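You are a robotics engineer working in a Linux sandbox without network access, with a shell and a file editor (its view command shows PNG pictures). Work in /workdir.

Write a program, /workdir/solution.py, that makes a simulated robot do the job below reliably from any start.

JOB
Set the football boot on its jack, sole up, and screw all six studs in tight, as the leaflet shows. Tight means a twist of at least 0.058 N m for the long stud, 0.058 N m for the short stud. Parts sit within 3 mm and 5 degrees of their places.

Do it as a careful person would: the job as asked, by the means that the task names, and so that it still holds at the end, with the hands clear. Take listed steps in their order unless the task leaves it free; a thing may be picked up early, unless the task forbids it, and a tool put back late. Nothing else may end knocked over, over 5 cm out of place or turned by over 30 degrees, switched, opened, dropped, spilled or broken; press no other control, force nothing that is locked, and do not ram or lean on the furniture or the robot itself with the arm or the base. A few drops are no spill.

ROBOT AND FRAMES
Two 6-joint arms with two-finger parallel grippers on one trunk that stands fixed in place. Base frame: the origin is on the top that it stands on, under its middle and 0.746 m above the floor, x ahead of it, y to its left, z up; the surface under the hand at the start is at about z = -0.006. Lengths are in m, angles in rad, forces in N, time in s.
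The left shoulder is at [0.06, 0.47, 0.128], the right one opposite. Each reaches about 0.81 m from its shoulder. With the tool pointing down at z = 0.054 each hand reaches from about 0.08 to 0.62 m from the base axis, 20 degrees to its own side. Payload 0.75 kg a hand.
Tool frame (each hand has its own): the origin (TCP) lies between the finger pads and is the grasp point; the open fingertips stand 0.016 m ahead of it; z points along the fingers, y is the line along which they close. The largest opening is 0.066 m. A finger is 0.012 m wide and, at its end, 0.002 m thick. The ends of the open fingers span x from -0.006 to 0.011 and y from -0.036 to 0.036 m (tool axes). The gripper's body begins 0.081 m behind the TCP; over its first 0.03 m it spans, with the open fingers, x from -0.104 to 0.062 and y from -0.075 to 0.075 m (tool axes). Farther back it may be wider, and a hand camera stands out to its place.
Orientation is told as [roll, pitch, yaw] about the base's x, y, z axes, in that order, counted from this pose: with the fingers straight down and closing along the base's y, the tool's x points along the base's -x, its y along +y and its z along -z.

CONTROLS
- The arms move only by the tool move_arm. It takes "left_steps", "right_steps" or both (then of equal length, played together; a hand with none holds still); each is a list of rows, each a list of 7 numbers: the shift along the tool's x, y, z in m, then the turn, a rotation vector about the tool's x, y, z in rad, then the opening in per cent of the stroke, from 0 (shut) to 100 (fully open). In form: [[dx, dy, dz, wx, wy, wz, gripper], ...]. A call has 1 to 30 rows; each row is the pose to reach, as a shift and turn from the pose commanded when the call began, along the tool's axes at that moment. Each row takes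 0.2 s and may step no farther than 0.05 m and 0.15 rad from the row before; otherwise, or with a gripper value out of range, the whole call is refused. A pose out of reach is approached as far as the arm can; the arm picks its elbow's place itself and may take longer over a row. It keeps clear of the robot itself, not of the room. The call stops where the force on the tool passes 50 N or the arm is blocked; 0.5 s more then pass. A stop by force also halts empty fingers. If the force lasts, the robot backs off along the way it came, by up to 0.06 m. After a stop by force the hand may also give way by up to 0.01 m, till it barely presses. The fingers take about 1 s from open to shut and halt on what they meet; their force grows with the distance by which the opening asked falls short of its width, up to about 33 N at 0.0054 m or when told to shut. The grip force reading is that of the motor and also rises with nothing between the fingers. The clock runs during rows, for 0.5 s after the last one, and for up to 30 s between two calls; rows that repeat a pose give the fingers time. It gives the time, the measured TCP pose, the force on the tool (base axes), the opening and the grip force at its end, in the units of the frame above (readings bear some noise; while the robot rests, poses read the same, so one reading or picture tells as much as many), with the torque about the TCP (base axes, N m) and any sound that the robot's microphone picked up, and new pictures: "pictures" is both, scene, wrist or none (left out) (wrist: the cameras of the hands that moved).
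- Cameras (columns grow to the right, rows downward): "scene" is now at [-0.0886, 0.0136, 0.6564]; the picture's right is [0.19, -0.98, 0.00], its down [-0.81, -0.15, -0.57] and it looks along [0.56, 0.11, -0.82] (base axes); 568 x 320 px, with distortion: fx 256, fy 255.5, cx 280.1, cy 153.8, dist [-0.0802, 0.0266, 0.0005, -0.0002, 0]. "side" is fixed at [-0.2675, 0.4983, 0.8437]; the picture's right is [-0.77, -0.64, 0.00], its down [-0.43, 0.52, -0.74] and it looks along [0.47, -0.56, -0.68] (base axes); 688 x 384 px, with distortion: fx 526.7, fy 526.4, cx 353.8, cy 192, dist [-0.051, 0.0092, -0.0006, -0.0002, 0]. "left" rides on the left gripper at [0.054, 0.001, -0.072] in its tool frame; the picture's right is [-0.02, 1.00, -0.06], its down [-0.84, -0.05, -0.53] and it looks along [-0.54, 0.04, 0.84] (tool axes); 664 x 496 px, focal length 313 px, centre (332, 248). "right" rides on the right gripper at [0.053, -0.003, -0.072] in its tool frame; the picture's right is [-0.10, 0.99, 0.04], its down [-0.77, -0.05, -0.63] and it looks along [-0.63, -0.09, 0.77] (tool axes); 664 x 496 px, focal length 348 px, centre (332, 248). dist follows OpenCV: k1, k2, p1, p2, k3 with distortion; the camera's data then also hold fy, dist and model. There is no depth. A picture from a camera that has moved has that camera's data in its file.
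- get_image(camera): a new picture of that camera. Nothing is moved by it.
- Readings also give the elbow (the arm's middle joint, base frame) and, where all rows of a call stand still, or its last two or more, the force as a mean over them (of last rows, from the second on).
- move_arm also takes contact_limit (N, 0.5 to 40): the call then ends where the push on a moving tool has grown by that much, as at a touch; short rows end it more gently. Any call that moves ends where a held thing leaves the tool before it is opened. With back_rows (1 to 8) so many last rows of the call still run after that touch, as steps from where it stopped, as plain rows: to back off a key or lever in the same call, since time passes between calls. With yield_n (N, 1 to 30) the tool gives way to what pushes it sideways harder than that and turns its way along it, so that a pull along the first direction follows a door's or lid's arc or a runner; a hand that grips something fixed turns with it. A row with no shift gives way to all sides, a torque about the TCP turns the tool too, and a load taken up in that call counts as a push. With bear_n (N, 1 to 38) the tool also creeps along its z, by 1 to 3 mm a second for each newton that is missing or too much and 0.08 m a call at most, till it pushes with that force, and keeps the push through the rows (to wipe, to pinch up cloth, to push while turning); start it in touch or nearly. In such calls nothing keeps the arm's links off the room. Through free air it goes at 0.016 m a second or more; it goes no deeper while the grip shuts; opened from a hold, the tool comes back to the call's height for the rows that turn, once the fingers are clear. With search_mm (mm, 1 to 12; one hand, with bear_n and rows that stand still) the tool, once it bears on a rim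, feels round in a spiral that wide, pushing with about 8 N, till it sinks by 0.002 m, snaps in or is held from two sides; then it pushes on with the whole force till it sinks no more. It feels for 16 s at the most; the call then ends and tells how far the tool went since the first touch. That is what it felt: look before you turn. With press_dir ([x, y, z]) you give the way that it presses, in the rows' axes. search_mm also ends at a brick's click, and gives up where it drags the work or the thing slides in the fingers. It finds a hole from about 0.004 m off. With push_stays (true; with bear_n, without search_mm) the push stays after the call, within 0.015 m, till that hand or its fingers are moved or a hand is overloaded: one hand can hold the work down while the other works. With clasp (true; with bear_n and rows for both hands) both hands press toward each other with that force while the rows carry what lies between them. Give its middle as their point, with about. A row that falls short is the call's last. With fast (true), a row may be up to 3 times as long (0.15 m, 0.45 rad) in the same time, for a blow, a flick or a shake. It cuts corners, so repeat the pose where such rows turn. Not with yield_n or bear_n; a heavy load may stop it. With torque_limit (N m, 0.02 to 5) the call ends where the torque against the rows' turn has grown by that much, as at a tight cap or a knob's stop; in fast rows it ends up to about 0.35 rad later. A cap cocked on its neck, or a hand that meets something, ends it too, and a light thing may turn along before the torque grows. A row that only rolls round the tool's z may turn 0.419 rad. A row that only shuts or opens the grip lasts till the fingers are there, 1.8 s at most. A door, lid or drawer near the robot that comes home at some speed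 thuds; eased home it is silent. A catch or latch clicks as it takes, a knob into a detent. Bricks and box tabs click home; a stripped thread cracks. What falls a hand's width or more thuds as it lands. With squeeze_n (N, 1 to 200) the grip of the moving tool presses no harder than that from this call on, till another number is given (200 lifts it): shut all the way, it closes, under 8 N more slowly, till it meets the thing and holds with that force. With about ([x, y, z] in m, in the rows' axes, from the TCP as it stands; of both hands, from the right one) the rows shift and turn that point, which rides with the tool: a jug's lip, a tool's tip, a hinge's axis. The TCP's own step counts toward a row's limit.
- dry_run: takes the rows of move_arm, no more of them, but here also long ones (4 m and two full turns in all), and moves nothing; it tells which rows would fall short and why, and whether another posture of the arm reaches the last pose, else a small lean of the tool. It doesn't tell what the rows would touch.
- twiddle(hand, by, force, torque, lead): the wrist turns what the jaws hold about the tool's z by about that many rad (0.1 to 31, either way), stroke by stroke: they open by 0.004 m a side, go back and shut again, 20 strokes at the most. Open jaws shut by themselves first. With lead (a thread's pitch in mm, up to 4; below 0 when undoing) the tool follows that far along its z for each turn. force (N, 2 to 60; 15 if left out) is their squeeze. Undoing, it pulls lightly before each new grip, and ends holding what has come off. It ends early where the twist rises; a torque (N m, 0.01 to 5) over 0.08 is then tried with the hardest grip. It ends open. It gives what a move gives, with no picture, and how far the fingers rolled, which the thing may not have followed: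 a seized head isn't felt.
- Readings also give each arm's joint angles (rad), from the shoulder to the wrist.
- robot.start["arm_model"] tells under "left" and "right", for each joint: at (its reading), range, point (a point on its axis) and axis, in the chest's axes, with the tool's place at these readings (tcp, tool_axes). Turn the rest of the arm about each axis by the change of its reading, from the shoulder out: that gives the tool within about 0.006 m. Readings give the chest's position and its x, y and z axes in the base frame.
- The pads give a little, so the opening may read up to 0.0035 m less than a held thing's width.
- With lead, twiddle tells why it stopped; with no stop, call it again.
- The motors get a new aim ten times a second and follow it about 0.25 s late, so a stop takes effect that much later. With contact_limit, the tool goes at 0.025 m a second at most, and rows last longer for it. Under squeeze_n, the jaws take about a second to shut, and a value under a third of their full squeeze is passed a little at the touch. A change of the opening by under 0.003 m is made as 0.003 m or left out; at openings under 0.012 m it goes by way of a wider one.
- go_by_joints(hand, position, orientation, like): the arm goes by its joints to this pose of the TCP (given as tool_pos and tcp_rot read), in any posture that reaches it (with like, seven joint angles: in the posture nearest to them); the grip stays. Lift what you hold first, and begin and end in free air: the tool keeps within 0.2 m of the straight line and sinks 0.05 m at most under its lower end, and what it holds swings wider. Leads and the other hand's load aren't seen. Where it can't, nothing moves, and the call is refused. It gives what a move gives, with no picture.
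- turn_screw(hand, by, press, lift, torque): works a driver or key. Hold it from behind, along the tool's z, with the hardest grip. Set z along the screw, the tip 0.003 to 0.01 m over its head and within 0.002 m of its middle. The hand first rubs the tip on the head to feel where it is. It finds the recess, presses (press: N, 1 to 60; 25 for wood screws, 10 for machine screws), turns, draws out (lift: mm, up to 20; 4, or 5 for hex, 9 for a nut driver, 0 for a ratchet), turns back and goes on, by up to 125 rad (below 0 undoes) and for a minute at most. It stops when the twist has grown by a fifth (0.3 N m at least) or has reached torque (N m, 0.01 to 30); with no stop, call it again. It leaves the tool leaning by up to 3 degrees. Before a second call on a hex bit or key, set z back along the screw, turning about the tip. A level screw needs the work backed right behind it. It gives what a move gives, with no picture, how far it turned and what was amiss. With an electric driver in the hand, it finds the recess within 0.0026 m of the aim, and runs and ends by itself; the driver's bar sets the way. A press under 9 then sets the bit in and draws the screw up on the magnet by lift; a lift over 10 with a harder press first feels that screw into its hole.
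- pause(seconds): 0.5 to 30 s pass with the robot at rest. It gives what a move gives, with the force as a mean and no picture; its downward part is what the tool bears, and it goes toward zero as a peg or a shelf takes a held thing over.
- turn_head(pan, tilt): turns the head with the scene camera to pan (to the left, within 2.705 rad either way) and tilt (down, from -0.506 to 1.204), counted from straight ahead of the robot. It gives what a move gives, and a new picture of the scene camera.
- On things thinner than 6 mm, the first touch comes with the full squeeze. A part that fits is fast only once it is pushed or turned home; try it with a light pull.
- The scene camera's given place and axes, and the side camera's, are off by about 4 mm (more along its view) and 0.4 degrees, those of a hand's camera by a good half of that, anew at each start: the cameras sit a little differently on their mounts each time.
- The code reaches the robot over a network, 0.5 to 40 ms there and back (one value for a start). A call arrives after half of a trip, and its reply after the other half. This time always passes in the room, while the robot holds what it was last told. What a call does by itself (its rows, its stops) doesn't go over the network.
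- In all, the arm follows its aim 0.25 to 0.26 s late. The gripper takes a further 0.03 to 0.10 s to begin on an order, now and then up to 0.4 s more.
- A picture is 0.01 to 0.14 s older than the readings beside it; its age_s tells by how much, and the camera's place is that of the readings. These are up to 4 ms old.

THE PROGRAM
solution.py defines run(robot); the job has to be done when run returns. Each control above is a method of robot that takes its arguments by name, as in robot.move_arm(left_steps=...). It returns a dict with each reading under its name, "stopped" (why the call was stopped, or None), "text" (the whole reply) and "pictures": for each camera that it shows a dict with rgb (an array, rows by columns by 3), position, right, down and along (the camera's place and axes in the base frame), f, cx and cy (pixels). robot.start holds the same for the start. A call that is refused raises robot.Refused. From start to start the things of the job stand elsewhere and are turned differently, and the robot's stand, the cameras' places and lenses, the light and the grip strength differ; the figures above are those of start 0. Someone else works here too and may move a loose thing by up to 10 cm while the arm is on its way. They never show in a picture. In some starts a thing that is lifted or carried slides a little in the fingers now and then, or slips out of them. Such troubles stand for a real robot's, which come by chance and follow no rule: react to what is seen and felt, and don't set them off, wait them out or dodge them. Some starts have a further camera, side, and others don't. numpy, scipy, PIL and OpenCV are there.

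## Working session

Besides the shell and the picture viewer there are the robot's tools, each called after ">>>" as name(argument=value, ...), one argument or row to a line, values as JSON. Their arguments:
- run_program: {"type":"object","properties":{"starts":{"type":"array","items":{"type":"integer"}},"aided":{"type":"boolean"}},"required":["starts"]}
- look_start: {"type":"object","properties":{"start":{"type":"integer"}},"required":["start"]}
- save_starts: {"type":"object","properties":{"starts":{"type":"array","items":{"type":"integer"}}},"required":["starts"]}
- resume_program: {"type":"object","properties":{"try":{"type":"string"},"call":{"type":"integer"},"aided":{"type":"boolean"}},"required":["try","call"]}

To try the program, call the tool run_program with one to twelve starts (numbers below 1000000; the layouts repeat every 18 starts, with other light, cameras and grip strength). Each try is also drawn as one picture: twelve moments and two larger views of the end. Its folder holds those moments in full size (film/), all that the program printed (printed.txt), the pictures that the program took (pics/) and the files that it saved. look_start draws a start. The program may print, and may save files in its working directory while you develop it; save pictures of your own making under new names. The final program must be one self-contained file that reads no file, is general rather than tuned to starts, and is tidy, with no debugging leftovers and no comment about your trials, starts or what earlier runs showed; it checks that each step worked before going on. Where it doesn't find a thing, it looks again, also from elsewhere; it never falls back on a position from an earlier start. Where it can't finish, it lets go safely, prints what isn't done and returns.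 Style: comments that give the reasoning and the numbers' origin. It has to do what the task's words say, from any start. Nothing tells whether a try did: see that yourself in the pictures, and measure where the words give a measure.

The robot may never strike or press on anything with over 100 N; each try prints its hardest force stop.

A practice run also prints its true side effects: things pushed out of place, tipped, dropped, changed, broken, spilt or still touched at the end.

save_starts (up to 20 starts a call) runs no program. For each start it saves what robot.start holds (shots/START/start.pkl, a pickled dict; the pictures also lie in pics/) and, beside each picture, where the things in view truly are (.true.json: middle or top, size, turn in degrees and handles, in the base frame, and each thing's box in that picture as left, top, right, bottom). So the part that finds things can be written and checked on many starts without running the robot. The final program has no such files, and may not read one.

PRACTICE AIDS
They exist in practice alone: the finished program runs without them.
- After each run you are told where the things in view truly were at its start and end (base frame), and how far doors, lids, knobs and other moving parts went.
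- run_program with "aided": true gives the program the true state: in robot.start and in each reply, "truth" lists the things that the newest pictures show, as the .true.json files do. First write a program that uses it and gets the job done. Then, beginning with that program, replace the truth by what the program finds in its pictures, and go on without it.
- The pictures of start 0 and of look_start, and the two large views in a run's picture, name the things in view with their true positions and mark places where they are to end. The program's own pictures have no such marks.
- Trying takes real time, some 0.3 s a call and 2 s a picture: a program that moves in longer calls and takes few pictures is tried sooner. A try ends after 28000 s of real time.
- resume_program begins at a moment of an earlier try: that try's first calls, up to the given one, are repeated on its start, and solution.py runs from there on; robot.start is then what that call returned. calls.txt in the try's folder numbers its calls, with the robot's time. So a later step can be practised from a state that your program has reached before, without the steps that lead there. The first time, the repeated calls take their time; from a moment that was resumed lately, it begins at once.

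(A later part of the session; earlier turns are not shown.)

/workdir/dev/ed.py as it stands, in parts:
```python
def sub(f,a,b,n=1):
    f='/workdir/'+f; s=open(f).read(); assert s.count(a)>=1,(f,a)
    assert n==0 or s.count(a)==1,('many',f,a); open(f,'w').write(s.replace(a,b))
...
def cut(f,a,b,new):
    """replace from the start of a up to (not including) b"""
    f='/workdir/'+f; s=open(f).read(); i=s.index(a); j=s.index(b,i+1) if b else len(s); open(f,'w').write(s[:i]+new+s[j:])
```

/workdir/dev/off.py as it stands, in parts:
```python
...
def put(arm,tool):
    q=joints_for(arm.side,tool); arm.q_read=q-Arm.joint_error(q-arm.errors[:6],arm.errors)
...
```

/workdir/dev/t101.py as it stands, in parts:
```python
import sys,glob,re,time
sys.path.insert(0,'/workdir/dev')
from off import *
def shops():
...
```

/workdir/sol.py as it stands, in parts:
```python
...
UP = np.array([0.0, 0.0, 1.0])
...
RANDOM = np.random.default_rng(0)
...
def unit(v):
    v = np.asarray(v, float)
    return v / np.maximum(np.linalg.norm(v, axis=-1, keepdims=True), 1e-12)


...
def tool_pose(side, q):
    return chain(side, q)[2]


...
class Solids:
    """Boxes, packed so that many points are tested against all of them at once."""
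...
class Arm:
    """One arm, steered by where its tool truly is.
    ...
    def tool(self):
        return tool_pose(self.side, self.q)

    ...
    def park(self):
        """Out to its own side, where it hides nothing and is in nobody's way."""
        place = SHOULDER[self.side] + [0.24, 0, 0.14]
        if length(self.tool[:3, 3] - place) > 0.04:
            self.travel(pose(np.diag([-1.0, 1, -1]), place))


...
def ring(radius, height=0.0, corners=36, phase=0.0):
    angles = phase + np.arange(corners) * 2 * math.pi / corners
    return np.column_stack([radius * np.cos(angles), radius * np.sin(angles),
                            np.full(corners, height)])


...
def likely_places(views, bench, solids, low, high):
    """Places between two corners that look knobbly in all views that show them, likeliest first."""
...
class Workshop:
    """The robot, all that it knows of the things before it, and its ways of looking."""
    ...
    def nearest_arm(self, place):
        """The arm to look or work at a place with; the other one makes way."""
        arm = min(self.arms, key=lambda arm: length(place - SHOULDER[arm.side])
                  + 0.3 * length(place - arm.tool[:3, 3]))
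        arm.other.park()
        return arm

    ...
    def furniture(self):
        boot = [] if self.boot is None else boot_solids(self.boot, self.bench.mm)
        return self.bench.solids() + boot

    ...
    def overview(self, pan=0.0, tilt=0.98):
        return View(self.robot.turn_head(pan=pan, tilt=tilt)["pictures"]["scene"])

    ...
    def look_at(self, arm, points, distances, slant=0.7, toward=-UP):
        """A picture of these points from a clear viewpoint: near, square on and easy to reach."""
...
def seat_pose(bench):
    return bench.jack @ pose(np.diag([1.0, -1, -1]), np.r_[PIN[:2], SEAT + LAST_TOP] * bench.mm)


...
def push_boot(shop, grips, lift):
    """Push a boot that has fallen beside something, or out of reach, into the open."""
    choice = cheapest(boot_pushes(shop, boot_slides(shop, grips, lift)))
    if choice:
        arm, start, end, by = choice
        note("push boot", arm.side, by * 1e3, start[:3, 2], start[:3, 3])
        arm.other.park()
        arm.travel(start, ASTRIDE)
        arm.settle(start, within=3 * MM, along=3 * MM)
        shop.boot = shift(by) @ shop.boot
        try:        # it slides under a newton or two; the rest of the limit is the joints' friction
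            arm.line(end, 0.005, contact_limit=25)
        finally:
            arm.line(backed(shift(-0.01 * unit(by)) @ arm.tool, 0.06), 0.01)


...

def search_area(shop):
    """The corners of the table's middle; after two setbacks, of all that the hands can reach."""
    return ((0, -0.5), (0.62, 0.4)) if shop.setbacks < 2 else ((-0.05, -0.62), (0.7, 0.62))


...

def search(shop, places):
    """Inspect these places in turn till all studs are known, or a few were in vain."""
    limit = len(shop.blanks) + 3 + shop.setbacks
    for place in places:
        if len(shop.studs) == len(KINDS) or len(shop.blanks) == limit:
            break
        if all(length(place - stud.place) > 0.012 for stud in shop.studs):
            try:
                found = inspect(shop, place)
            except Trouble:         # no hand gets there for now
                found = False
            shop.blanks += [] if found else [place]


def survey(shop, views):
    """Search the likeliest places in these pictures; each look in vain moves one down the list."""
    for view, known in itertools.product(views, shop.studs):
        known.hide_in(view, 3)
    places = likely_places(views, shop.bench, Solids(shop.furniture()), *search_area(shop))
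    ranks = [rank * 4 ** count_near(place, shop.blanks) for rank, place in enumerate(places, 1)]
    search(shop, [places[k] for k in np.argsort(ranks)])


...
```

```bash
cd /workdir && python3 - <<'E'
import sys; sys.path.insert(0,'/workdir/dev')
from ed import *
f='src/84_fetch.py'
cut(f,'def search_area(','def search(','''def may_be_far(shop):
    """A stud that the table's middle has twice failed to show may have rolled to an edge."""
    return shop.setbacks > 1


def wide_views(shop):
    """Fresh pictures of the table: from the head, and from a hand over each part."""
    for arm in shop.arms:
        arm.park()
    views = [shop.overview()]
    # Looking aslant toward the jack also shows what lies under the boot.
    parts = [(x, y, RANDOM.uniform(0, 0.7)) for y in (0.22, 0.03, -0.14, -0.32) for x in (0.16, 0.36)]
    if may_be_far(shop):
        parts = [(0.48, 0.45, 0), *parts, (0.48, -0.45, 0)]
    for x, y, slant in parts:
        place = np.array([x, y, shop.bench.table + 0.02]) + RANDOM.uniform(-0.03, 0.03, 3) * [1, 1, 0]
        toward = slant * unit(shop.bench.jack[:3, 3] - place) - UP
        views.append(shop.look_at(shop.nearest_arm(place), place + ring(0.05, 0, 8), (0.3, 0.42),
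                                  0.9, toward))
    return views


''')
sub(f,'''    places = likely_places(views, shop.bench, Solids(shop.furniture()), *search_area(shop))
''','''    area = ((-0.05, -0.62), (0.7, 0.62)) if may_be_far(shop) else ((0, -0.5), (0.62, 0.4))
    places = likely_places(views, shop.bench, Solids(shop.furniture()), *area)
''')
sub('src/80_mount.py',"# it slides under a newton or two; the rest of the limit is the joints' friction","# the boot is light: the limit has to cover little but the joints' friction")
E
cat src/[0-9]*.py > sol.py; cat > dev/t108.py <<'E'
import sys,time
sys.path.insert(0,'/workdir/dev')
from t101 import *
def follow(s,path,free=True,**k): put(s,tool_pose(s.side,path[-1]))
Arm.follow=follow; Arm.grip=lambda s,o,q=200:setattr(s,'opening',o)
Workshop.overview=lambda s:None; Workshop.picture=lambda s,a:a.tool[:3,3]
for n,w in list(shops()):
    w.setbacks=3; w.boot=seat_pose(w.bench); out=[]
    for k in range(2):
        try: V=wide_views(w); out+=[V[1],V[-1]]
        except Trouble as t: out.append(str(t))
    print(n,*out)
E
time timeout 560 python3 dev/t108.py
```

```text
6 [0.41 0.46 0.22] [ 0.47 -0.42  0.24] [0.5  0.44 0.23] [ 0.45 -0.48  0.24]
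7 [0.45 0.46 0.22] [ 0.49 -0.48  0.23] [0.42 0.46 0.21] [ 0.45 -0.43  0.23]
8 [0.42 0.52 0.22] [ 0.43 -0.44  0.23] [0.44 0.46 0.23] [ 0.47 -0.48  0.23]
9 [0.44 0.47 0.22] [ 0.36 -0.55  0.19] [0.45 0.46 0.23] [ 0.36 -0.52  0.21]
10 [0.44 0.46 0.22] [ 0.45 -0.39  0.22] [0.49 0.43 0.23] [ 0.47 -0.49  0.22]
11 [0.5  0.46 0.23] [ 0.49 -0.45  0.23] [0.43 0.44 0.22] [ 0.46 -0.48  0.23]
12 [0.43 0.42 0.24] [ 0.45 -0.44  0.23] [0.44 0.45 0.22] [ 0.51 -0.43  0.23]
13 [0.46 0.45 0.24] [ 0.46 -0.45  0.24] [0.47 0.48 0.23] [ 0.46 -0.43  0.24]
14 [0.48 0.47 0.23] [ 0.47 -0.43  0.23] [0.44 0.48 0.23] [ 0.43 -0.43  0.23]
15 [0.45 0.46 0.24] [ 0.45 -0.46  0.24] [0.46 0.44 0.22] [ 0.49 -0.45  0.24]
16 [0.46 0.43 0.22] [ 0.45 -0.46  0.23] [0.47 0.47 0.23] [ 0.46 -0.46  0.23]
1 [0.42 0.47 0.24] [ 0.43 -0.43  0.26] [0.45 0.46 0.23] [ 0.36 -0.46  0.19]
2 [0.46 0.43 0.24] [ 0.44 -0.43  0.24] [0.45 0.46 0.23] [ 0.42 -0.5   0.23]
3 [0.4  0.43 0.22] [ 0.46 -0.47  0.23] [0.49 0.44 0.23] [ 0.46 -0.51  0.23]
4 [0.46 0.48 0.23] [ 0.42 -0.4   0.23] [0.44 0.43 0.23] [ 0.48 -0.48  0.24]
5 [0.47 0.44 0.23] [ 0.49 -0.46  0.24] [0.45 0.47 0.23] [ 0.49 -0.44  0.25]
17 [0.46 0.47 0.23] [ 0.45 -0.45  0.23] [0.49 0.45 0.23] [ 0.48 -0.43  0.23]
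real	0m47.124s
user	0m46.711s
sys	0m0.315s
```

```bash
cd /workdir && python3 dev/final.py && cp solution.py dev/clean_097.py && wc solution.py && grep -nE "open\(|pickle|note\(|checkpoint|truth|imwrite|np\.save|np\.load" solution.py | head; python3 -m py_compile solution.py && echo ok; diff dev/clean_091.py solution.py | head -250
```

```text
lines 2777 longest 109 False []
  2777  17659 136120 solution.py
ok
1488,1490c1488,1490
< def likely_places(views, bench, solids):
<     """Places that look knobbly in all views that show them, the likeliest first."""
<     places = grid(np.arange(0, 0.62, 0.003), np.arange(-0.5, 0.4, 0.003), [0.0, 1.0])
---
> def likely_places(views, bench, solids, low, high):
>     """Places between two corners that look knobbly in all views that show them, likeliest first."""
>     places = grid(np.arange(low[0], high[0], 0.003), np.arange(low[1], high[1], 0.003), [0.0, 1.0])
1730a1731,1789
> def easiest_grip(shop, boot, grips, lift):
>     """The cost of the left hand's best grip for lifting a boot at this pose, and that grip."""
>     solids, balls = Solids(shop.things(boot=False)), padded(hand_balls(OPEN), 0.1)
>     return min(((lean + shop.left.effort([boot @ grip, backed(boot @ grip, 0.06),
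>                                           raised(boot @ grip, lift + 0.01)], solids, balls), grip)
>                 for lean, grip in grips), key=itemgetter(0))
> 
> 
> def boot_slides(shop, grips, lift):
>     """Rows of cost, way and distance on which the boot is free to slide: best to where the left
>     hand can lift it, failing that toward this hand."""
>     bench, fixed = shop.bench, Solids(shop.bench.solids())
>     outside = np.maximum(carry(shop.boot, boot_balls(bench.mm)[:, :3]), [-1, -1, bench.table + 0.008])
>     for way, far in itertools.product(ring(1), (0.04, 0.07, 0.1)):
>         gaps = [fixed.distance(outside + by * way).min() for by in np.linspace(0, far, 8)]
>         if min(gaps) > min(gaps[0], 0.006) - 3 * MM:
>             ends = [shift(far * way + off) @ shop.boot for off in ring(0.015, 0, 4)]    # it may veer
>             later = np.mean([min(easiest_grip(shop, end, grips, lift)[0],
>                                  5 + 20 * length(end[:3, 3] - SHOULDER["left"])) for end in ends])
>             # Pushed aslant to its faces, it turns rather than slides.
>             aslant = abs(math.sin(2 * (heading(way) - heading(shop.boot[:3, 0]))))
>             yield later + 20 * far + 3 * aslant, way, far
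> 
> 
> def boot_pushes(shop, slides):
>     """Rows of cost, arm, and first and last tool pose: random ways to push the boot so, with both
>     fingers, on a line through its middle and just above the studs' height."""
>     bench, hand = shop.bench, hand_balls(ASTRIDE)
>     own, others = Solids(boot_solids(shop.boot, bench.mm)), Solids(shop.things(boot=False))
>     middle = np.r_[carry(shop.boot, np.array([45, 0, 30]) * bench.mm)[:2], bench.table + 0.022]
>     for cost, way, far in slides:
>         for lean, sign in RANDOM.uniform([0, -1], [0.9, 1], (12, 2)):
>             axes = turn(lean ** 2 * RANDOM.choice(ring(1))) @ axes_from(-UP, sign * way)
>             tool = pose(axes, middle) @ shift([-0.003, 0, -0.016])
>             balls = moved_balls(tool, hand)
>             touch = next((by for by in np.arange(-0.2, 0, 0.005)
>                           if np.any(own.distance(balls[:, :3] + by * way) < balls[:, 3])), 0)
>             start, end = (shift((touch + by) * way) @ tool for by in (-0.02, far))
>             for arm in shop.arms:
>                 effort = arm.effort([start, backed(end, 0.06)] + straight(start, end, 0.01), others,
>                                     padded(hand, 0.1))
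>                 yield cost + 2 * lean ** 2 + effort, arm, start, end, far * way
> 
> 
> def push_boot(shop, grips, lift):
>     """Push a boot that has fallen beside something, or out of reach, into the open."""
>     choice = cheapest(boot_pushes(shop, boot_slides(shop, grips, lift)))
>     if choice:
>         arm, start, end, by = choice
>         arm.other.park()
>         arm.travel(start, ASTRIDE)
>         arm.settle(start, within=3 * MM, along=3 * MM)
>         shop.boot = shift(by) @ shop.boot
>         try:        # the boot is light: the limit has to cover little but the joints' friction
>             arm.line(end, 0.005, contact_limit=25)
>         finally:
>             arm.line(backed(shift(-0.01 * unit(by)) @ arm.tool, 0.06), 0.01)
> 
> 
1733,1737c1792,1794
<     arm, solids, balls = shop.left, Solids(shop.things(boot=False)), padded(hand_balls(OPEN), 0.1)
<     choice = cheapest((lean + arm.effort([shop.boot @ grip, backed(shop.boot @ grip, 0.06),
<                                           raised(shop.boot @ grip, lift + 0.01)], solids, balls), grip)
<                       for lean, grip in grips)
<     if choice is None:
---
>     arm, (cost, grip) = shop.left, easiest_grip(shop, shop.boot, grips, lift)
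>     if cost == math.inf:
>         push_boot(shop, grips, lift)
1739d1795
<     grip = choice[0]
2008,2009c2064,2065
<             place = next((spot for spot in likely_places([view], bench, Solids(shop.things()))
<                           if length(spot - place) < 0.02), place)
---
>             spots = likely_places([view], bench, Solids(shop.things()), place - 0.06, place + 0.06)
>             place = next((spot for spot in spots if length(spot - place) < 0.02), place)
2016c2072,2076
<     found = fit > 0.73 and all(length(stud.place - known.place) > 0.012 for known in shop.studs)
---
>     # The ring round a socket looks like the flange of a silver stud that stands on its head.
>     rings = carry(raised(seat_pose(bench), 0.013), SOCKETS * bench.mm)
>     found = (fit > 0.73 and not count_near(stud.place, rings)
>              and all(length(stud.place - known.place) > 0.012 for known in shop.studs)
>              and sum(known.kind == stud.kind for known in shop.studs) < KINDS.count(stud.kind))
2020a2081,2085
> def may_be_far(shop):
>     """A stud that the table's middle has twice failed to show may have rolled to an edge."""
>     return shop.setbacks > 1
> 
> 
2022c2087
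<     """Fresh pictures of the whole table: from the head, and from a hand over each part."""
---
>     """Fresh pictures of the table: from the head, and from a hand over each part."""
2026,2032c2091,2099
<     for y in (0.22, 0.03, -0.14, -0.32):
<         for x in (0.16, 0.36):
<             place = np.array([x, y, shop.bench.table + 0.02]) + RANDOM.uniform(-0.03, 0.03, 3) * [1, 1, 0]
<             # Looking aslant toward the jack also shows what lies under the boot.
<             toward = RANDOM.uniform(0, 0.7) * unit(shop.bench.jack[:3, 3] - place) - UP
<             views.append(shop.look_at(shop.nearest_arm(place), place + ring(0.05, 0, 8), (0.3, 0.42),
<                                       0.9, toward))
---
>     # Looking aslant toward the jack also shows what lies under the boot.
>     parts = [(x, y, RANDOM.uniform(0, 0.7)) for y in (0.22, 0.03, -0.14, -0.32) for x in (0.16, 0.36)]
>     if may_be_far(shop):
>         parts = [(0.48, 0.45, 0), *parts, (0.48, -0.45, 0)]
>     for x, y, slant in parts:
>         place = np.array([x, y, shop.bench.table + 0.02]) + RANDOM.uniform(-0.03, 0.03, 3) * [1, 1, 0]
>         toward = slant * unit(shop.bench.jack[:3, 3] - place) - UP
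>         views.append(shop.look_at(shop.nearest_arm(place), place + ring(0.05, 0, 8), (0.3, 0.42),
>                                   0.9, toward))
2054c2121,2122
<     places = likely_places(views, shop.bench, Solids(shop.furniture()))
---
>     area = ((-0.05, -0.62), (0.7, 0.62)) if may_be_far(shop) else ((0, -0.5), (0.62, 0.4))
>     places = likely_places(views, shop.bench, Solids(shop.furniture()), *area)
```

```bash
cd /workdir; cat dev/final.py
```

```text
"""Build the final solution.py: src without the dev-only lines; report unused names."""
import ast,glob,re
s=''.join(open(f).read() for f in sorted(glob.glob('/workdir/src/[0-9]*.py')))
s=''.join(l for l in s.splitlines(True) if not re.match(r'\s*(note|checkpoint)\(',l)).rstrip()+'\n'
tree=ast.parse(s); open('/workdir/solution.py','w').write(s)
loads={n.id for n in ast.walk(tree) if isinstance(n,ast.Name) and isinstance(n.ctx,ast.Load)}|{n.attr for n in ast.walk(tree) if isinstance(n,ast.Attribute) and isinstance(n.ctx,ast.Load)}
for f in ast.walk(tree):
    if isinstance(f,(ast.FunctionDef,ast.ClassDef)) and f.name not in loads and f.name not in('run','__init__'): print('unused def',f.name)
    if isinstance(f,ast.Attribute) and isinstance(f.ctx,ast.Store) and f.attr not in loads: print('unused attr',f.attr)
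    if isinstance(f,ast.alias) and (f.asname or f.name) not in loads: print('unused import',f.name)
    if isinstance(f,ast.FunctionDef):
        names=[n for n in ast.walk(f) if isinstance(n,ast.Name)]; used={n.id for n in names if isinstance(n.ctx,ast.Load)}
        for x in ({n.id for n in names}|{a.arg for a in f.args.args})-used-{'_'}: print('unused local',f.name,x)
for n in tree.body:
    if isinstance(n,ast.Assign):
        for x in ast.walk(n.targets[0]):
            if isinstance(x,ast.Name) and x.id not in loads: print('unused global',x.id)
print('lines',s.count('\n'),'longest',max(map(len,s.splitlines())),'.no' in re.findall(r'\.no\b',s),re.findall(r'truth|open\(|tboot',s))
```

>>> run_program(
  starts=[326,327,328,329,330,331,332,333,334,335,336,337],
)

```text
start 326: the program ran to its end; ended at 1331 s after 815 calls; force stops 0; side effects: none; picture: runs/097_start326/film.png
truly, at the start (base frame, m): football boot middle [0.244, 0.239, 0.035], turned 150.0 degrees; long stud middle [0.143, 0.042, 0.003], turned 59.0 degrees; long stud middle [0.261, -0.28, 0.003], turned 76.0 degrees; short stud middle [0.107, -0.066, 0.003], turned -162.0 degrees; short stud middle [0.322, -0.028, 0.003], turned 168.0 degrees; short stud middle [0.294, -0.166, 0.003], turned 3.0 degrees; short stud middle [0.144, -0.25, 0.003], turned 143.0 degrees; leaflet middle [0.486, -0.096, 0.128], turned -107.0 degrees
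truly, at the end (base frame, m): football boot middle [0.245, 0.004, 0.065], turned -104.0 degrees; long stud middle [0.281, 0.059, 0.11], turned 126.0 degrees; long stud middle [0.249, 0.067, 0.11], turned -135.0 degrees; short stud middle [0.224, -0.007, 0.108], turned -172.0 degrees; short stud middle [0.21, -0.048, 0.107], turned -3.0 degrees; short stud middle [0.263, -0.017, 0.108], turned -13.0 degrees; short stud middle [0.249, -0.058, 0.107], turned -16.0 degrees
Done: the boot sits on its jack and all six studs are tight.

start 327: the program ran to its end; ended at 1441 s after 905 calls; force stops 0; side effects: none; picture: runs/097_start327/film.png
truly, at the start (base frame, m): football boot middle [0.241, 0.068, 0.035], turned -172.0 degrees; long stud middle [0.208, -0.017, 0.004], turned 18.0 degrees; long stud middle [0.294, -0.23, 0.004], turned 125.0 degrees; short stud middle [0.348, -0.079, 0.004], turned -94.0 degrees; short stud middle [0.35, -0.211, 0.004], turned -153.0 degrees; short stud middle [0.343, -0.126, 0.004], turned -113.0 degrees; short stud middle [0.125, -0.242, 0.004], turned 139.0 degrees; leaflet middle [0.551, -0.174, 0.129], turned -99.0 degrees
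truly, at the end (base frame, m): football boot middle [0.262, -0.094, 0.065], turned -106.0 degrees; long stud middle [0.298, -0.04, 0.11], turned 29.0 degrees; long stud middle [0.267, -0.031, 0.11], turned -86.0 degrees; short stud middle [0.226, -0.145, 0.107], turned -107.0 degrees; short stud middle [0.279, -0.115, 0.108], turned 90.0 degrees; short stud middle [0.241, -0.104, 0.107], turned -98.0 degrees; short stud middle [0.264, -0.155, 0.107], turned 98.0 degrees; leaflet middle [0.551, -0.174, 0.129], turned -99.0 degrees
Done: the boot sits on its jack and all six studs are tight.

start 328: the program ran to its end; ended at 1196 s after 789 calls; force stops 0; side effects: none; picture: runs/097_start328/film.png
truly, at the start (base frame, m): football boot middle [0.157, 0.244, 0.038], turned -111.0 degrees; long stud middle [0.317, 0.053, 0.004], turned 48.0 degrees; long stud middle [0.34, -0.04, 0.004], turned -82.0 degrees; short stud middle [0.153, 0.032, 0.004], turned 70.0 degrees; short stud middle [0.384, -0.156, 0.004], turned -48.0 degrees; short stud middle [0.298, 0.141, 0.004], turned -5.0 degrees; short stud middle [0.253, -0.081, 0.004], turned -77.0 degrees; leaflet middle [0.503, 0.044, 0.129], turned -76.0 degrees
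truly, at the end (base frame, m): football boot middle [0.227, 0.027, 0.069], turned -83.0 degrees; long stud middle [0.206, 0.09, 0.117], turned -138.0 degrees; long stud middle [0.24, 0.095, 0.117], turned 53.0 degrees; short stud middle [0.252, 0.014, 0.114], turned 129.0 degrees; short stud middle [0.254, -0.032, 0.114], turned 41.0 degrees; short stud middle [0.211, 0.009, 0.114], turned -117.0 degrees; short stud middle [0.213, -0.037, 0.114], turned 64.0 degrees
Done: the boot sits on its jack and all six studs are tight.

start 329: the program ran to its end; ended at 1256 s after 821 calls; force stops 0; side effects: none; picture: runs/097_start329/film.png
truly, at the start (base frame, m): football boot middle [0.266, 0.287, 0.04], turned -173.0 degrees; long stud middle [0.381, 0.026, 0.007], turned 169.0 degrees; long stud middle [0.19, 0.123, 0.017], turned 55.0 degrees; short stud middle [0.126, -0.032, 0.007], turned 146.0 degrees; short stud middle [0.265, 0.103, 0.017], turned 157.0 degrees; short stud middle [0.16, -0.157, 0.007], turned -97.0 degrees; short stud middle [0.208, 0.093, 0.017], turned -9.0 degrees; leaflet middle [0.537, 0.082, 0.132], turned -80.0 degrees
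truly, at the end (base frame, m): football boot middle [0.221, 0.074, 0.072], turned -83.0 degrees; long stud middle [0.2, 0.137, 0.119], turned -115.0 degrees; long stud middle [0.234, 0.142, 0.119], turned 91.0 degrees; short stud middle [0.207, 0.01, 0.116], turned 39.0 degrees; short stud middle [0.205, 0.056, 0.117], turned -139.0 degrees; short stud middle [0.248, 0.015, 0.116], turned 24.0 degrees; short stud middle [0.246, 0.061, 0.117], turned 109.0 degrees
Done: the boot sits on its jack and all six studs are tight.

start 330: the program ran to its end; ended at 1476 s after 930 calls; force stops 0; side effects: none; picture: runs/097_start330/film.png
truly, at the start (base frame, m): football boot middle [0.233, 0.288, 0.029], turned -157.0 degrees; long stud middle [0.306, -0.076, -0.002], turned -85.0 degrees; long stud middle [0.189, 0.12, -0.002], turned 96.0 degrees; short stud middle [0.417, -0.075, -0.002], turned 46.0 degrees; short stud middle [0.151, -0.025, -0.002], turned 93.0 degrees; short stud middle [0.314, 0.139, -0.001], turned 177.0 degrees; short stud middle [0.291, 0.024, 0.007], turned 60.0 degrees; leaflet middle [0.576, -0.009, 0.124], turned -94.0 degrees
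truly, at the end (base frame, m): football boot middle [0.274, 0.044, 0.058], turned -97.0 degrees; long stud middle [0.269, 0.106, 0.102], turned -59.0 degrees; long stud middle [0.301, 0.102, 0.102], turned 151.0 degrees; short stud middle [0.294, 0.027, 0.1], turned -169.0 degrees; short stud middle [0.247, -0.01, 0.1], turned 47.0 degrees; short stud middle [0.285, -0.015, 0.1], turned -10.0 degrees; short stud middle [0.255, 0.032, 0.1], turned -52.0 degrees
Done: the boot sits on its jack and all six studs are tight.

start 331: the program ran to its end; ended at 1463 s after 926 calls; force stops 0; side effects: none; picture: runs/097_start331/film.png
truly, at the start (base frame, m): football boot middle [0.287, 0.248, 0.032], turned -110.0 degrees; long stud middle [0.265, -0.012, 0.001], turned -67.0 degrees; long stud middle [0.237, 0.04, 0.001], turned 105.0 degrees; short stud middle [0.224, -0.047, 0.001], turned -122.0 degrees; short stud middle [0.47, -0.179, 0.001], turned 62.0 degrees; short stud middle [0.286, 0.102, 0.01], turned 49.0 degrees; short stud middle [0.483, -0.114, 0.001], turned -61.0 degrees; leaflet middle [0.612, 0.174, 0.126], turned -80.0 degrees
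truly, at the end (base frame, m): football boot middle [0.318, 0.058, 0.061], turned -84.0 degrees; long stud middle [0.299, 0.117, 0.105], turned -58.0 degrees; long stud middle [0.331, 0.121, 0.105], turned -142.0 degrees; short stud middle [0.302, 0.041, 0.103], turned -74.0 degrees; short stud middle [0.304, -0.001, 0.103], turned 115.0 degrees; short stud middle [0.341, 0.046, 0.103], turned 177.0 degrees; short stud middle [0.342, 0.003, 0.103], turned 72.0 degrees
Done: the boot sits on its jack and all six studs are tight.

start 332: the program ran to its end; ended at 1417 s after 881 calls; force stops 0; side effects: none; picture: runs/097_start332/film.png
truly, at the start (base frame, m): football boot middle [0.276, 0.222, 0.037], turned -154.0 degrees; long stud middle [0.194, -0.173, 0.005], turned 167.0 degrees; long stud middle [0.287, -0.052, 0.015], turned -51.0 degrees; short stud middle [0.308, -0.163, 0.005], turned 40.0 degrees; short stud middle [0.368, -0.079, 0.005], turned 149.0 degrees; short stud middle [0.229, 0.08, 0.005], turned 148.0 degrees; short stud middle [0.291, -0.323, 0.005], turned 81.0 degrees; leaflet middle [0.532, -0.184, 0.131], turned -98.0 degrees
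truly, at the end (base frame, m): football boot middle [0.29, -0.026, 0.066], turned -98.0 degrees; long stud middle [0.286, 0.037, 0.111], turned 135.0 degrees; long stud middle [0.319, 0.033, 0.111], turned 60.0 degrees; short stud middle [0.27, -0.038, 0.109], turned 120.0 degrees; short stud middle [0.261, -0.08, 0.108], turned 116.0 degrees; short stud middle [0.309, -0.044, 0.109], turned 21.0 degrees; short stud middle [0.3, -0.086, 0.109], turned -88.0 degrees; leaflet middle [0.532, -0.184, 0.131], turned -98.0 degrees
Done: the boot sits on its jack and all six studs are tight.

start 333: the program ran to its end; ended at 1503 s after 947 calls; force stops 0; side effects: none; picture: runs/097_start333/film.png
truly, at the start (base frame, m): football boot middle [0.226, 0.215, 0.039], turned -118.0 degrees; long stud middle [0.277, -0.036, 0.016], turned 35.0 degrees; long stud middle [0.282, -0.301, 0.006], turned 55.0 degrees; short stud middle [0.344, -0.071, 0.016], turned 7.0 degrees; short stud middle [0.315, -0.12, 0.006], turned -107.0 degrees; short stud middle [0.247, 0.047, 0.016], turned 64.0 degrees; short stud middle [0.234, -0.223, 0.006], turned 134.0 degrees; leaflet middle [0.524, 0.059, 0.132], turned -60.0 degrees
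truly, at the end (base frame, m): football boot middle [0.273, -0.023, 0.069], turned -77.0 degrees; long stud middle [0.28, 0.044, 0.115], turned -13.0 degrees; long stud middle [0.247, 0.036, 0.115], turned -92.0 degrees; short stud middle [0.265, -0.086, 0.112], turned 117.0 degrees; short stud middle [0.259, -0.042, 0.112], turned -37.0 degrees; short stud middle [0.299, -0.033, 0.113], turned -135.0 degrees; short stud middle [0.305, -0.077, 0.112], turned 105.0 degrees
Done: the boot sits on its jack and all six studs are tight.

start 334: the program ran to its end; ended at 1409 s after 873 calls; force stops 0; side effects: none; picture: runs/097_start334/film.png
truly, at the start (base frame, m): football boot middle [0.219, 0.255, 0.033], turned -104.0 degrees; long stud middle [0.378, -0.231, 0.001], turned 82.0 degrees; long stud middle [0.285, -0.225, 0.001], turned 105.0 degrees; short stud middle [0.405, 0.096, 0.001], turned -136.0 degrees; short stud middle [0.398, -0.055, 0.001], turned -13.0 degrees; short stud middle [0.281, 0.055, 0.01], turned -9.0 degrees; short stud middle [0.207, -0.093, 0.001], turned -161.0 degrees; leaflet middle [0.581, 0.027, 0.126], turned -90.0 degrees
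truly, at the end (base frame, m): football boot middle [0.282, 0.037, 0.064], turned -91.0 degrees; long stud middle [0.27, 0.101, 0.11], turned 153.0 degrees; long stud middle [0.304, 0.1, 0.11], turned -14.0 degrees; short stud middle [0.304, 0.021, 0.108], turned -9.0 degrees; short stud middle [0.3, -0.024, 0.108], turned -109.0 degrees; short stud middle [0.264, 0.021, 0.108], turned 134.0 degrees; short stud middle [0.26, -0.024, 0.108], turned 114.0 degrees
Done: the boot sits on its jack and all six studs are tight.

start 335: the program ran to its end; ended at 1344 s after 824 calls; force stops 0; side effects: none; picture: runs/097_start335/film.png
truly, at the start (base frame, m): football boot middle [0.359, 0.169, 0.03], turned 176.0 degrees; long stud middle [0.336, -0.126, -0.001], turned 157.0 degrees; long stud middle [0.253, -0.013, 0.008], turned 175.0 degrees; short stud middle [0.357, -0.234, -0.001], turned 121.0 degrees; short stud middle [0.155, 0.024, -0.001], turned 52.0 degrees; short stud middle [0.247, -0.091, 0.008], turned -151.0 degrees; short stud middle [0.106, -0.209, -0.001], turned -177.0 degrees; leaflet middle [0.522, -0.101, 0.124], turned -100.0 degrees
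truly, at the end (base frame, m): football boot middle [0.254, -0.022, 0.06], turned -99.0 degrees; long stud middle [0.284, 0.036, 0.105], turned 112.0 degrees; long stud middle [0.252, 0.041, 0.105], turned 129.0 degrees; short stud middle [0.263, -0.083, 0.102], turned 95.0 degrees; short stud middle [0.273, -0.04, 0.102], turned -134.0 degrees; short stud middle [0.224, -0.076, 0.102], turned -77.0 degrees; short stud middle [0.234, -0.034, 0.102], turned -41.0 degrees
Done: the boot sits on its jack and all six studs are tight.

start 336: the program ran to its end; ended at 1426 s after 877 calls; force stops 0; side effects: none; picture: runs/097_start336/film.png
truly, at the start (base frame, m): football boot middle [0.208, 0.14, 0.034], turned -138.0 degrees; long stud middle [0.213, -0.08, 0.002], turned 7.0 degrees; long stud middle [0.369, -0.038, 0.002], turned 11.0 degrees; short stud middle [0.281, -0.045, 0.011], turned -5.0 degrees; short stud middle [0.271, 0.007, 0.011], turned 115.0 degrees; short stud middle [0.38, -0.176, 0.002], turned -93.0 degrees; short stud middle [0.188, -0.14, 0.002], turned -96.0 degrees; leaflet middle [0.529, 0.082, 0.127], turned -71.0 degrees
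truly, at the end (base frame, m): football boot middle [0.264, -0.014, 0.064], turned -83.0 degrees; long stud middle [0.277, 0.051, 0.109], turned 78.0 degrees; long stud middle [0.243, 0.046, 0.11], turned 121.0 degrees; short stud middle [0.288, -0.027, 0.107], turned -34.0 degrees; short stud middle [0.25, -0.076, 0.107], turned 139.0 degrees; short stud middle [0.29, -0.071, 0.107], turned -109.0 degrees; short stud middle [0.248, -0.032, 0.107], turned 146.0 degrees
Done: the boot sits on its jack and all six studs are tight.

start 337: the program ran to its end; ended at 1344 s after 826 calls; force stops 0; side effects: none; picture: runs/097_start337/film.png
truly, at the start (base frame, m): football boot middle [0.363, 0.158, 0.034], turned -167.0 degrees; long stud middle [0.28, 0.068, 0.002], turned -93.0 degrees; long stud middle [0.175, 0.052, 0.002], turned -126.0 degrees; short stud middle [0.333, -0.101, 0.002], turned 142.0 degrees; short stud middle [0.117, -0.195, 0.002], turned -161.0 degrees; short stud middle [0.396, -0.045, 0.002], turned -58.0 degrees; short stud middle [0.388, 0.037, 0.002], turned -30.0 degrees; leaflet middle [0.537, -0.117, 0.128], turned -99.0 degrees
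truly, at the end (base frame, m): football boot middle [0.254, -0.033, 0.065], turned -106.0 degrees; long stud middle [0.26, 0.031, 0.11], turned 20.0 degrees; long stud middle [0.292, 0.021, 0.11], turned -1.0 degrees; short stud middle [0.218, -0.084, 0.108], turned 175.0 degrees; short stud middle [0.256, -0.095, 0.108], turned -67.0 degrees; short stud middle [0.272, -0.054, 0.108], turned 29.0 degrees; short stud middle [0.233, -0.043, 0.108], turned 126.0 degrees
Done: the boot sits on its jack and all six studs are tight.
```

```bash
cd /workdir; ls runs/097_start326 runs/097_start326/film; cat dev/m.py; ls dev | tr '\n' ' '
```

```text
runs/097_start326:
calls.txt
film
film.png
pics
printed.txt
solution.py

runs/097_start326/film:
00_0s.png
01_45s.png
02_88s.png
03_154s.png
04_219s.png
05_317s.png
06_444s.png
07_608s.png
08_790s.png
09_975s.png
10_1145s.png
11_1331s.png
#!/usr/bin/env python3
# montage: m.py out cols scale files...
import sys,cv2,numpy as np,os
out,cols,sc=sys.argv[1],int(sys.argv[2]),float(sys.argv[3])
ims=[]
for f in sys.argv[4:]:
    crop=None
    if '@' in f: f,c=f.split('@'); crop=[int(x) for x in c.split(',')]
    im=cv2.imread(f)
    if crop: im=im[crop[1]:crop[3],crop[0]:crop[2]]
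    im=cv2.resize(im,None,fx=sc,fy=sc,interpolation=cv2.INTER_AREA if sc<1 else cv2.INTER_CUBIC)
    cv2.putText(im,os.path.basename(f)[:-4],(4,14),0,0.5,(0,255,255),1)
    ims.append(im)
h=max(i.shape[0] for i in ims); w=max(i.shape[1] for i in ims)
rows=(len(ims)+cols-1)//cols
M=np.zeros((rows*h,cols*w,3),np.uint8)
for k,i in enumerate(ims): M[k//cols*h:k//cols*h+i.shape[0],k%cols*w:k%cols*w+i.shape[1]]=i
cv2.imwrite(out,M)
80_mount_holds.py __pycache__ bad_boots.pkl cal0.pkl calls.py clean_064.py clean_071.py clean_082.py clean_091.py clean_097.py dbg.py ds.py e1.py e10.py e11.py e12.py e13.py e14.py e15.py e16.py e17.py e18.py e19.py e2.py e20.py e21.py e22.py e23.py e3.py e30.py e31.py e4.py e40.py e5.py e50.py e51.py e52.py e6.py e60.py e61.py e62.py e63.py e7.py e70.py e71.py e72.py e8.py e9.py ed.py f2.py final.py fit1.py g1.py g2.py geo.py l.sh lib0.py lib1.py m.py mont.py o1.txt o2.txt off.py p1.py s1.py scene0.png scene1.png scene2.png seat.py seat.sh sfm.py src_ctx12 src_ctx13 src_ctx14 src_ctx16 stud.sh sum.sh t1.py t10.py t100.py t101.py t102.py t103.py t104.py t105.py t106.py t107.py t108.py t11.py t12.py t13.py t14.py t15.py t16.py t17.py t18.py t19.py t2.py t20.py t21.py t22.py t23.py t24.py t25.py t26.py t27.py t28.py t29.py t3.py t30.py t31.py t32.py t33.py t34.py t35.py t36.py t37.py t38.py t39.py t4.py t40.py t41.py t42.py t43.py t44.py t45.py t46.py t47.py t48.py t49.py t5.py t50.py t51.py t52.py t53.py t54.py t55.py t56.py t57.py t58.py t59.py t6.py t60.py t61.py t62.py t63.py t64.py t65.py t66.py t67.py t68.out t68.py t69.py t7.py t70.py t8.py t80.py t81.py t82.py t83.py t84.py t85.py t86.py t87.py t88.py t89.py t9.py t90.py t91.py t92.py t93.py tr.sh v2.png 
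```

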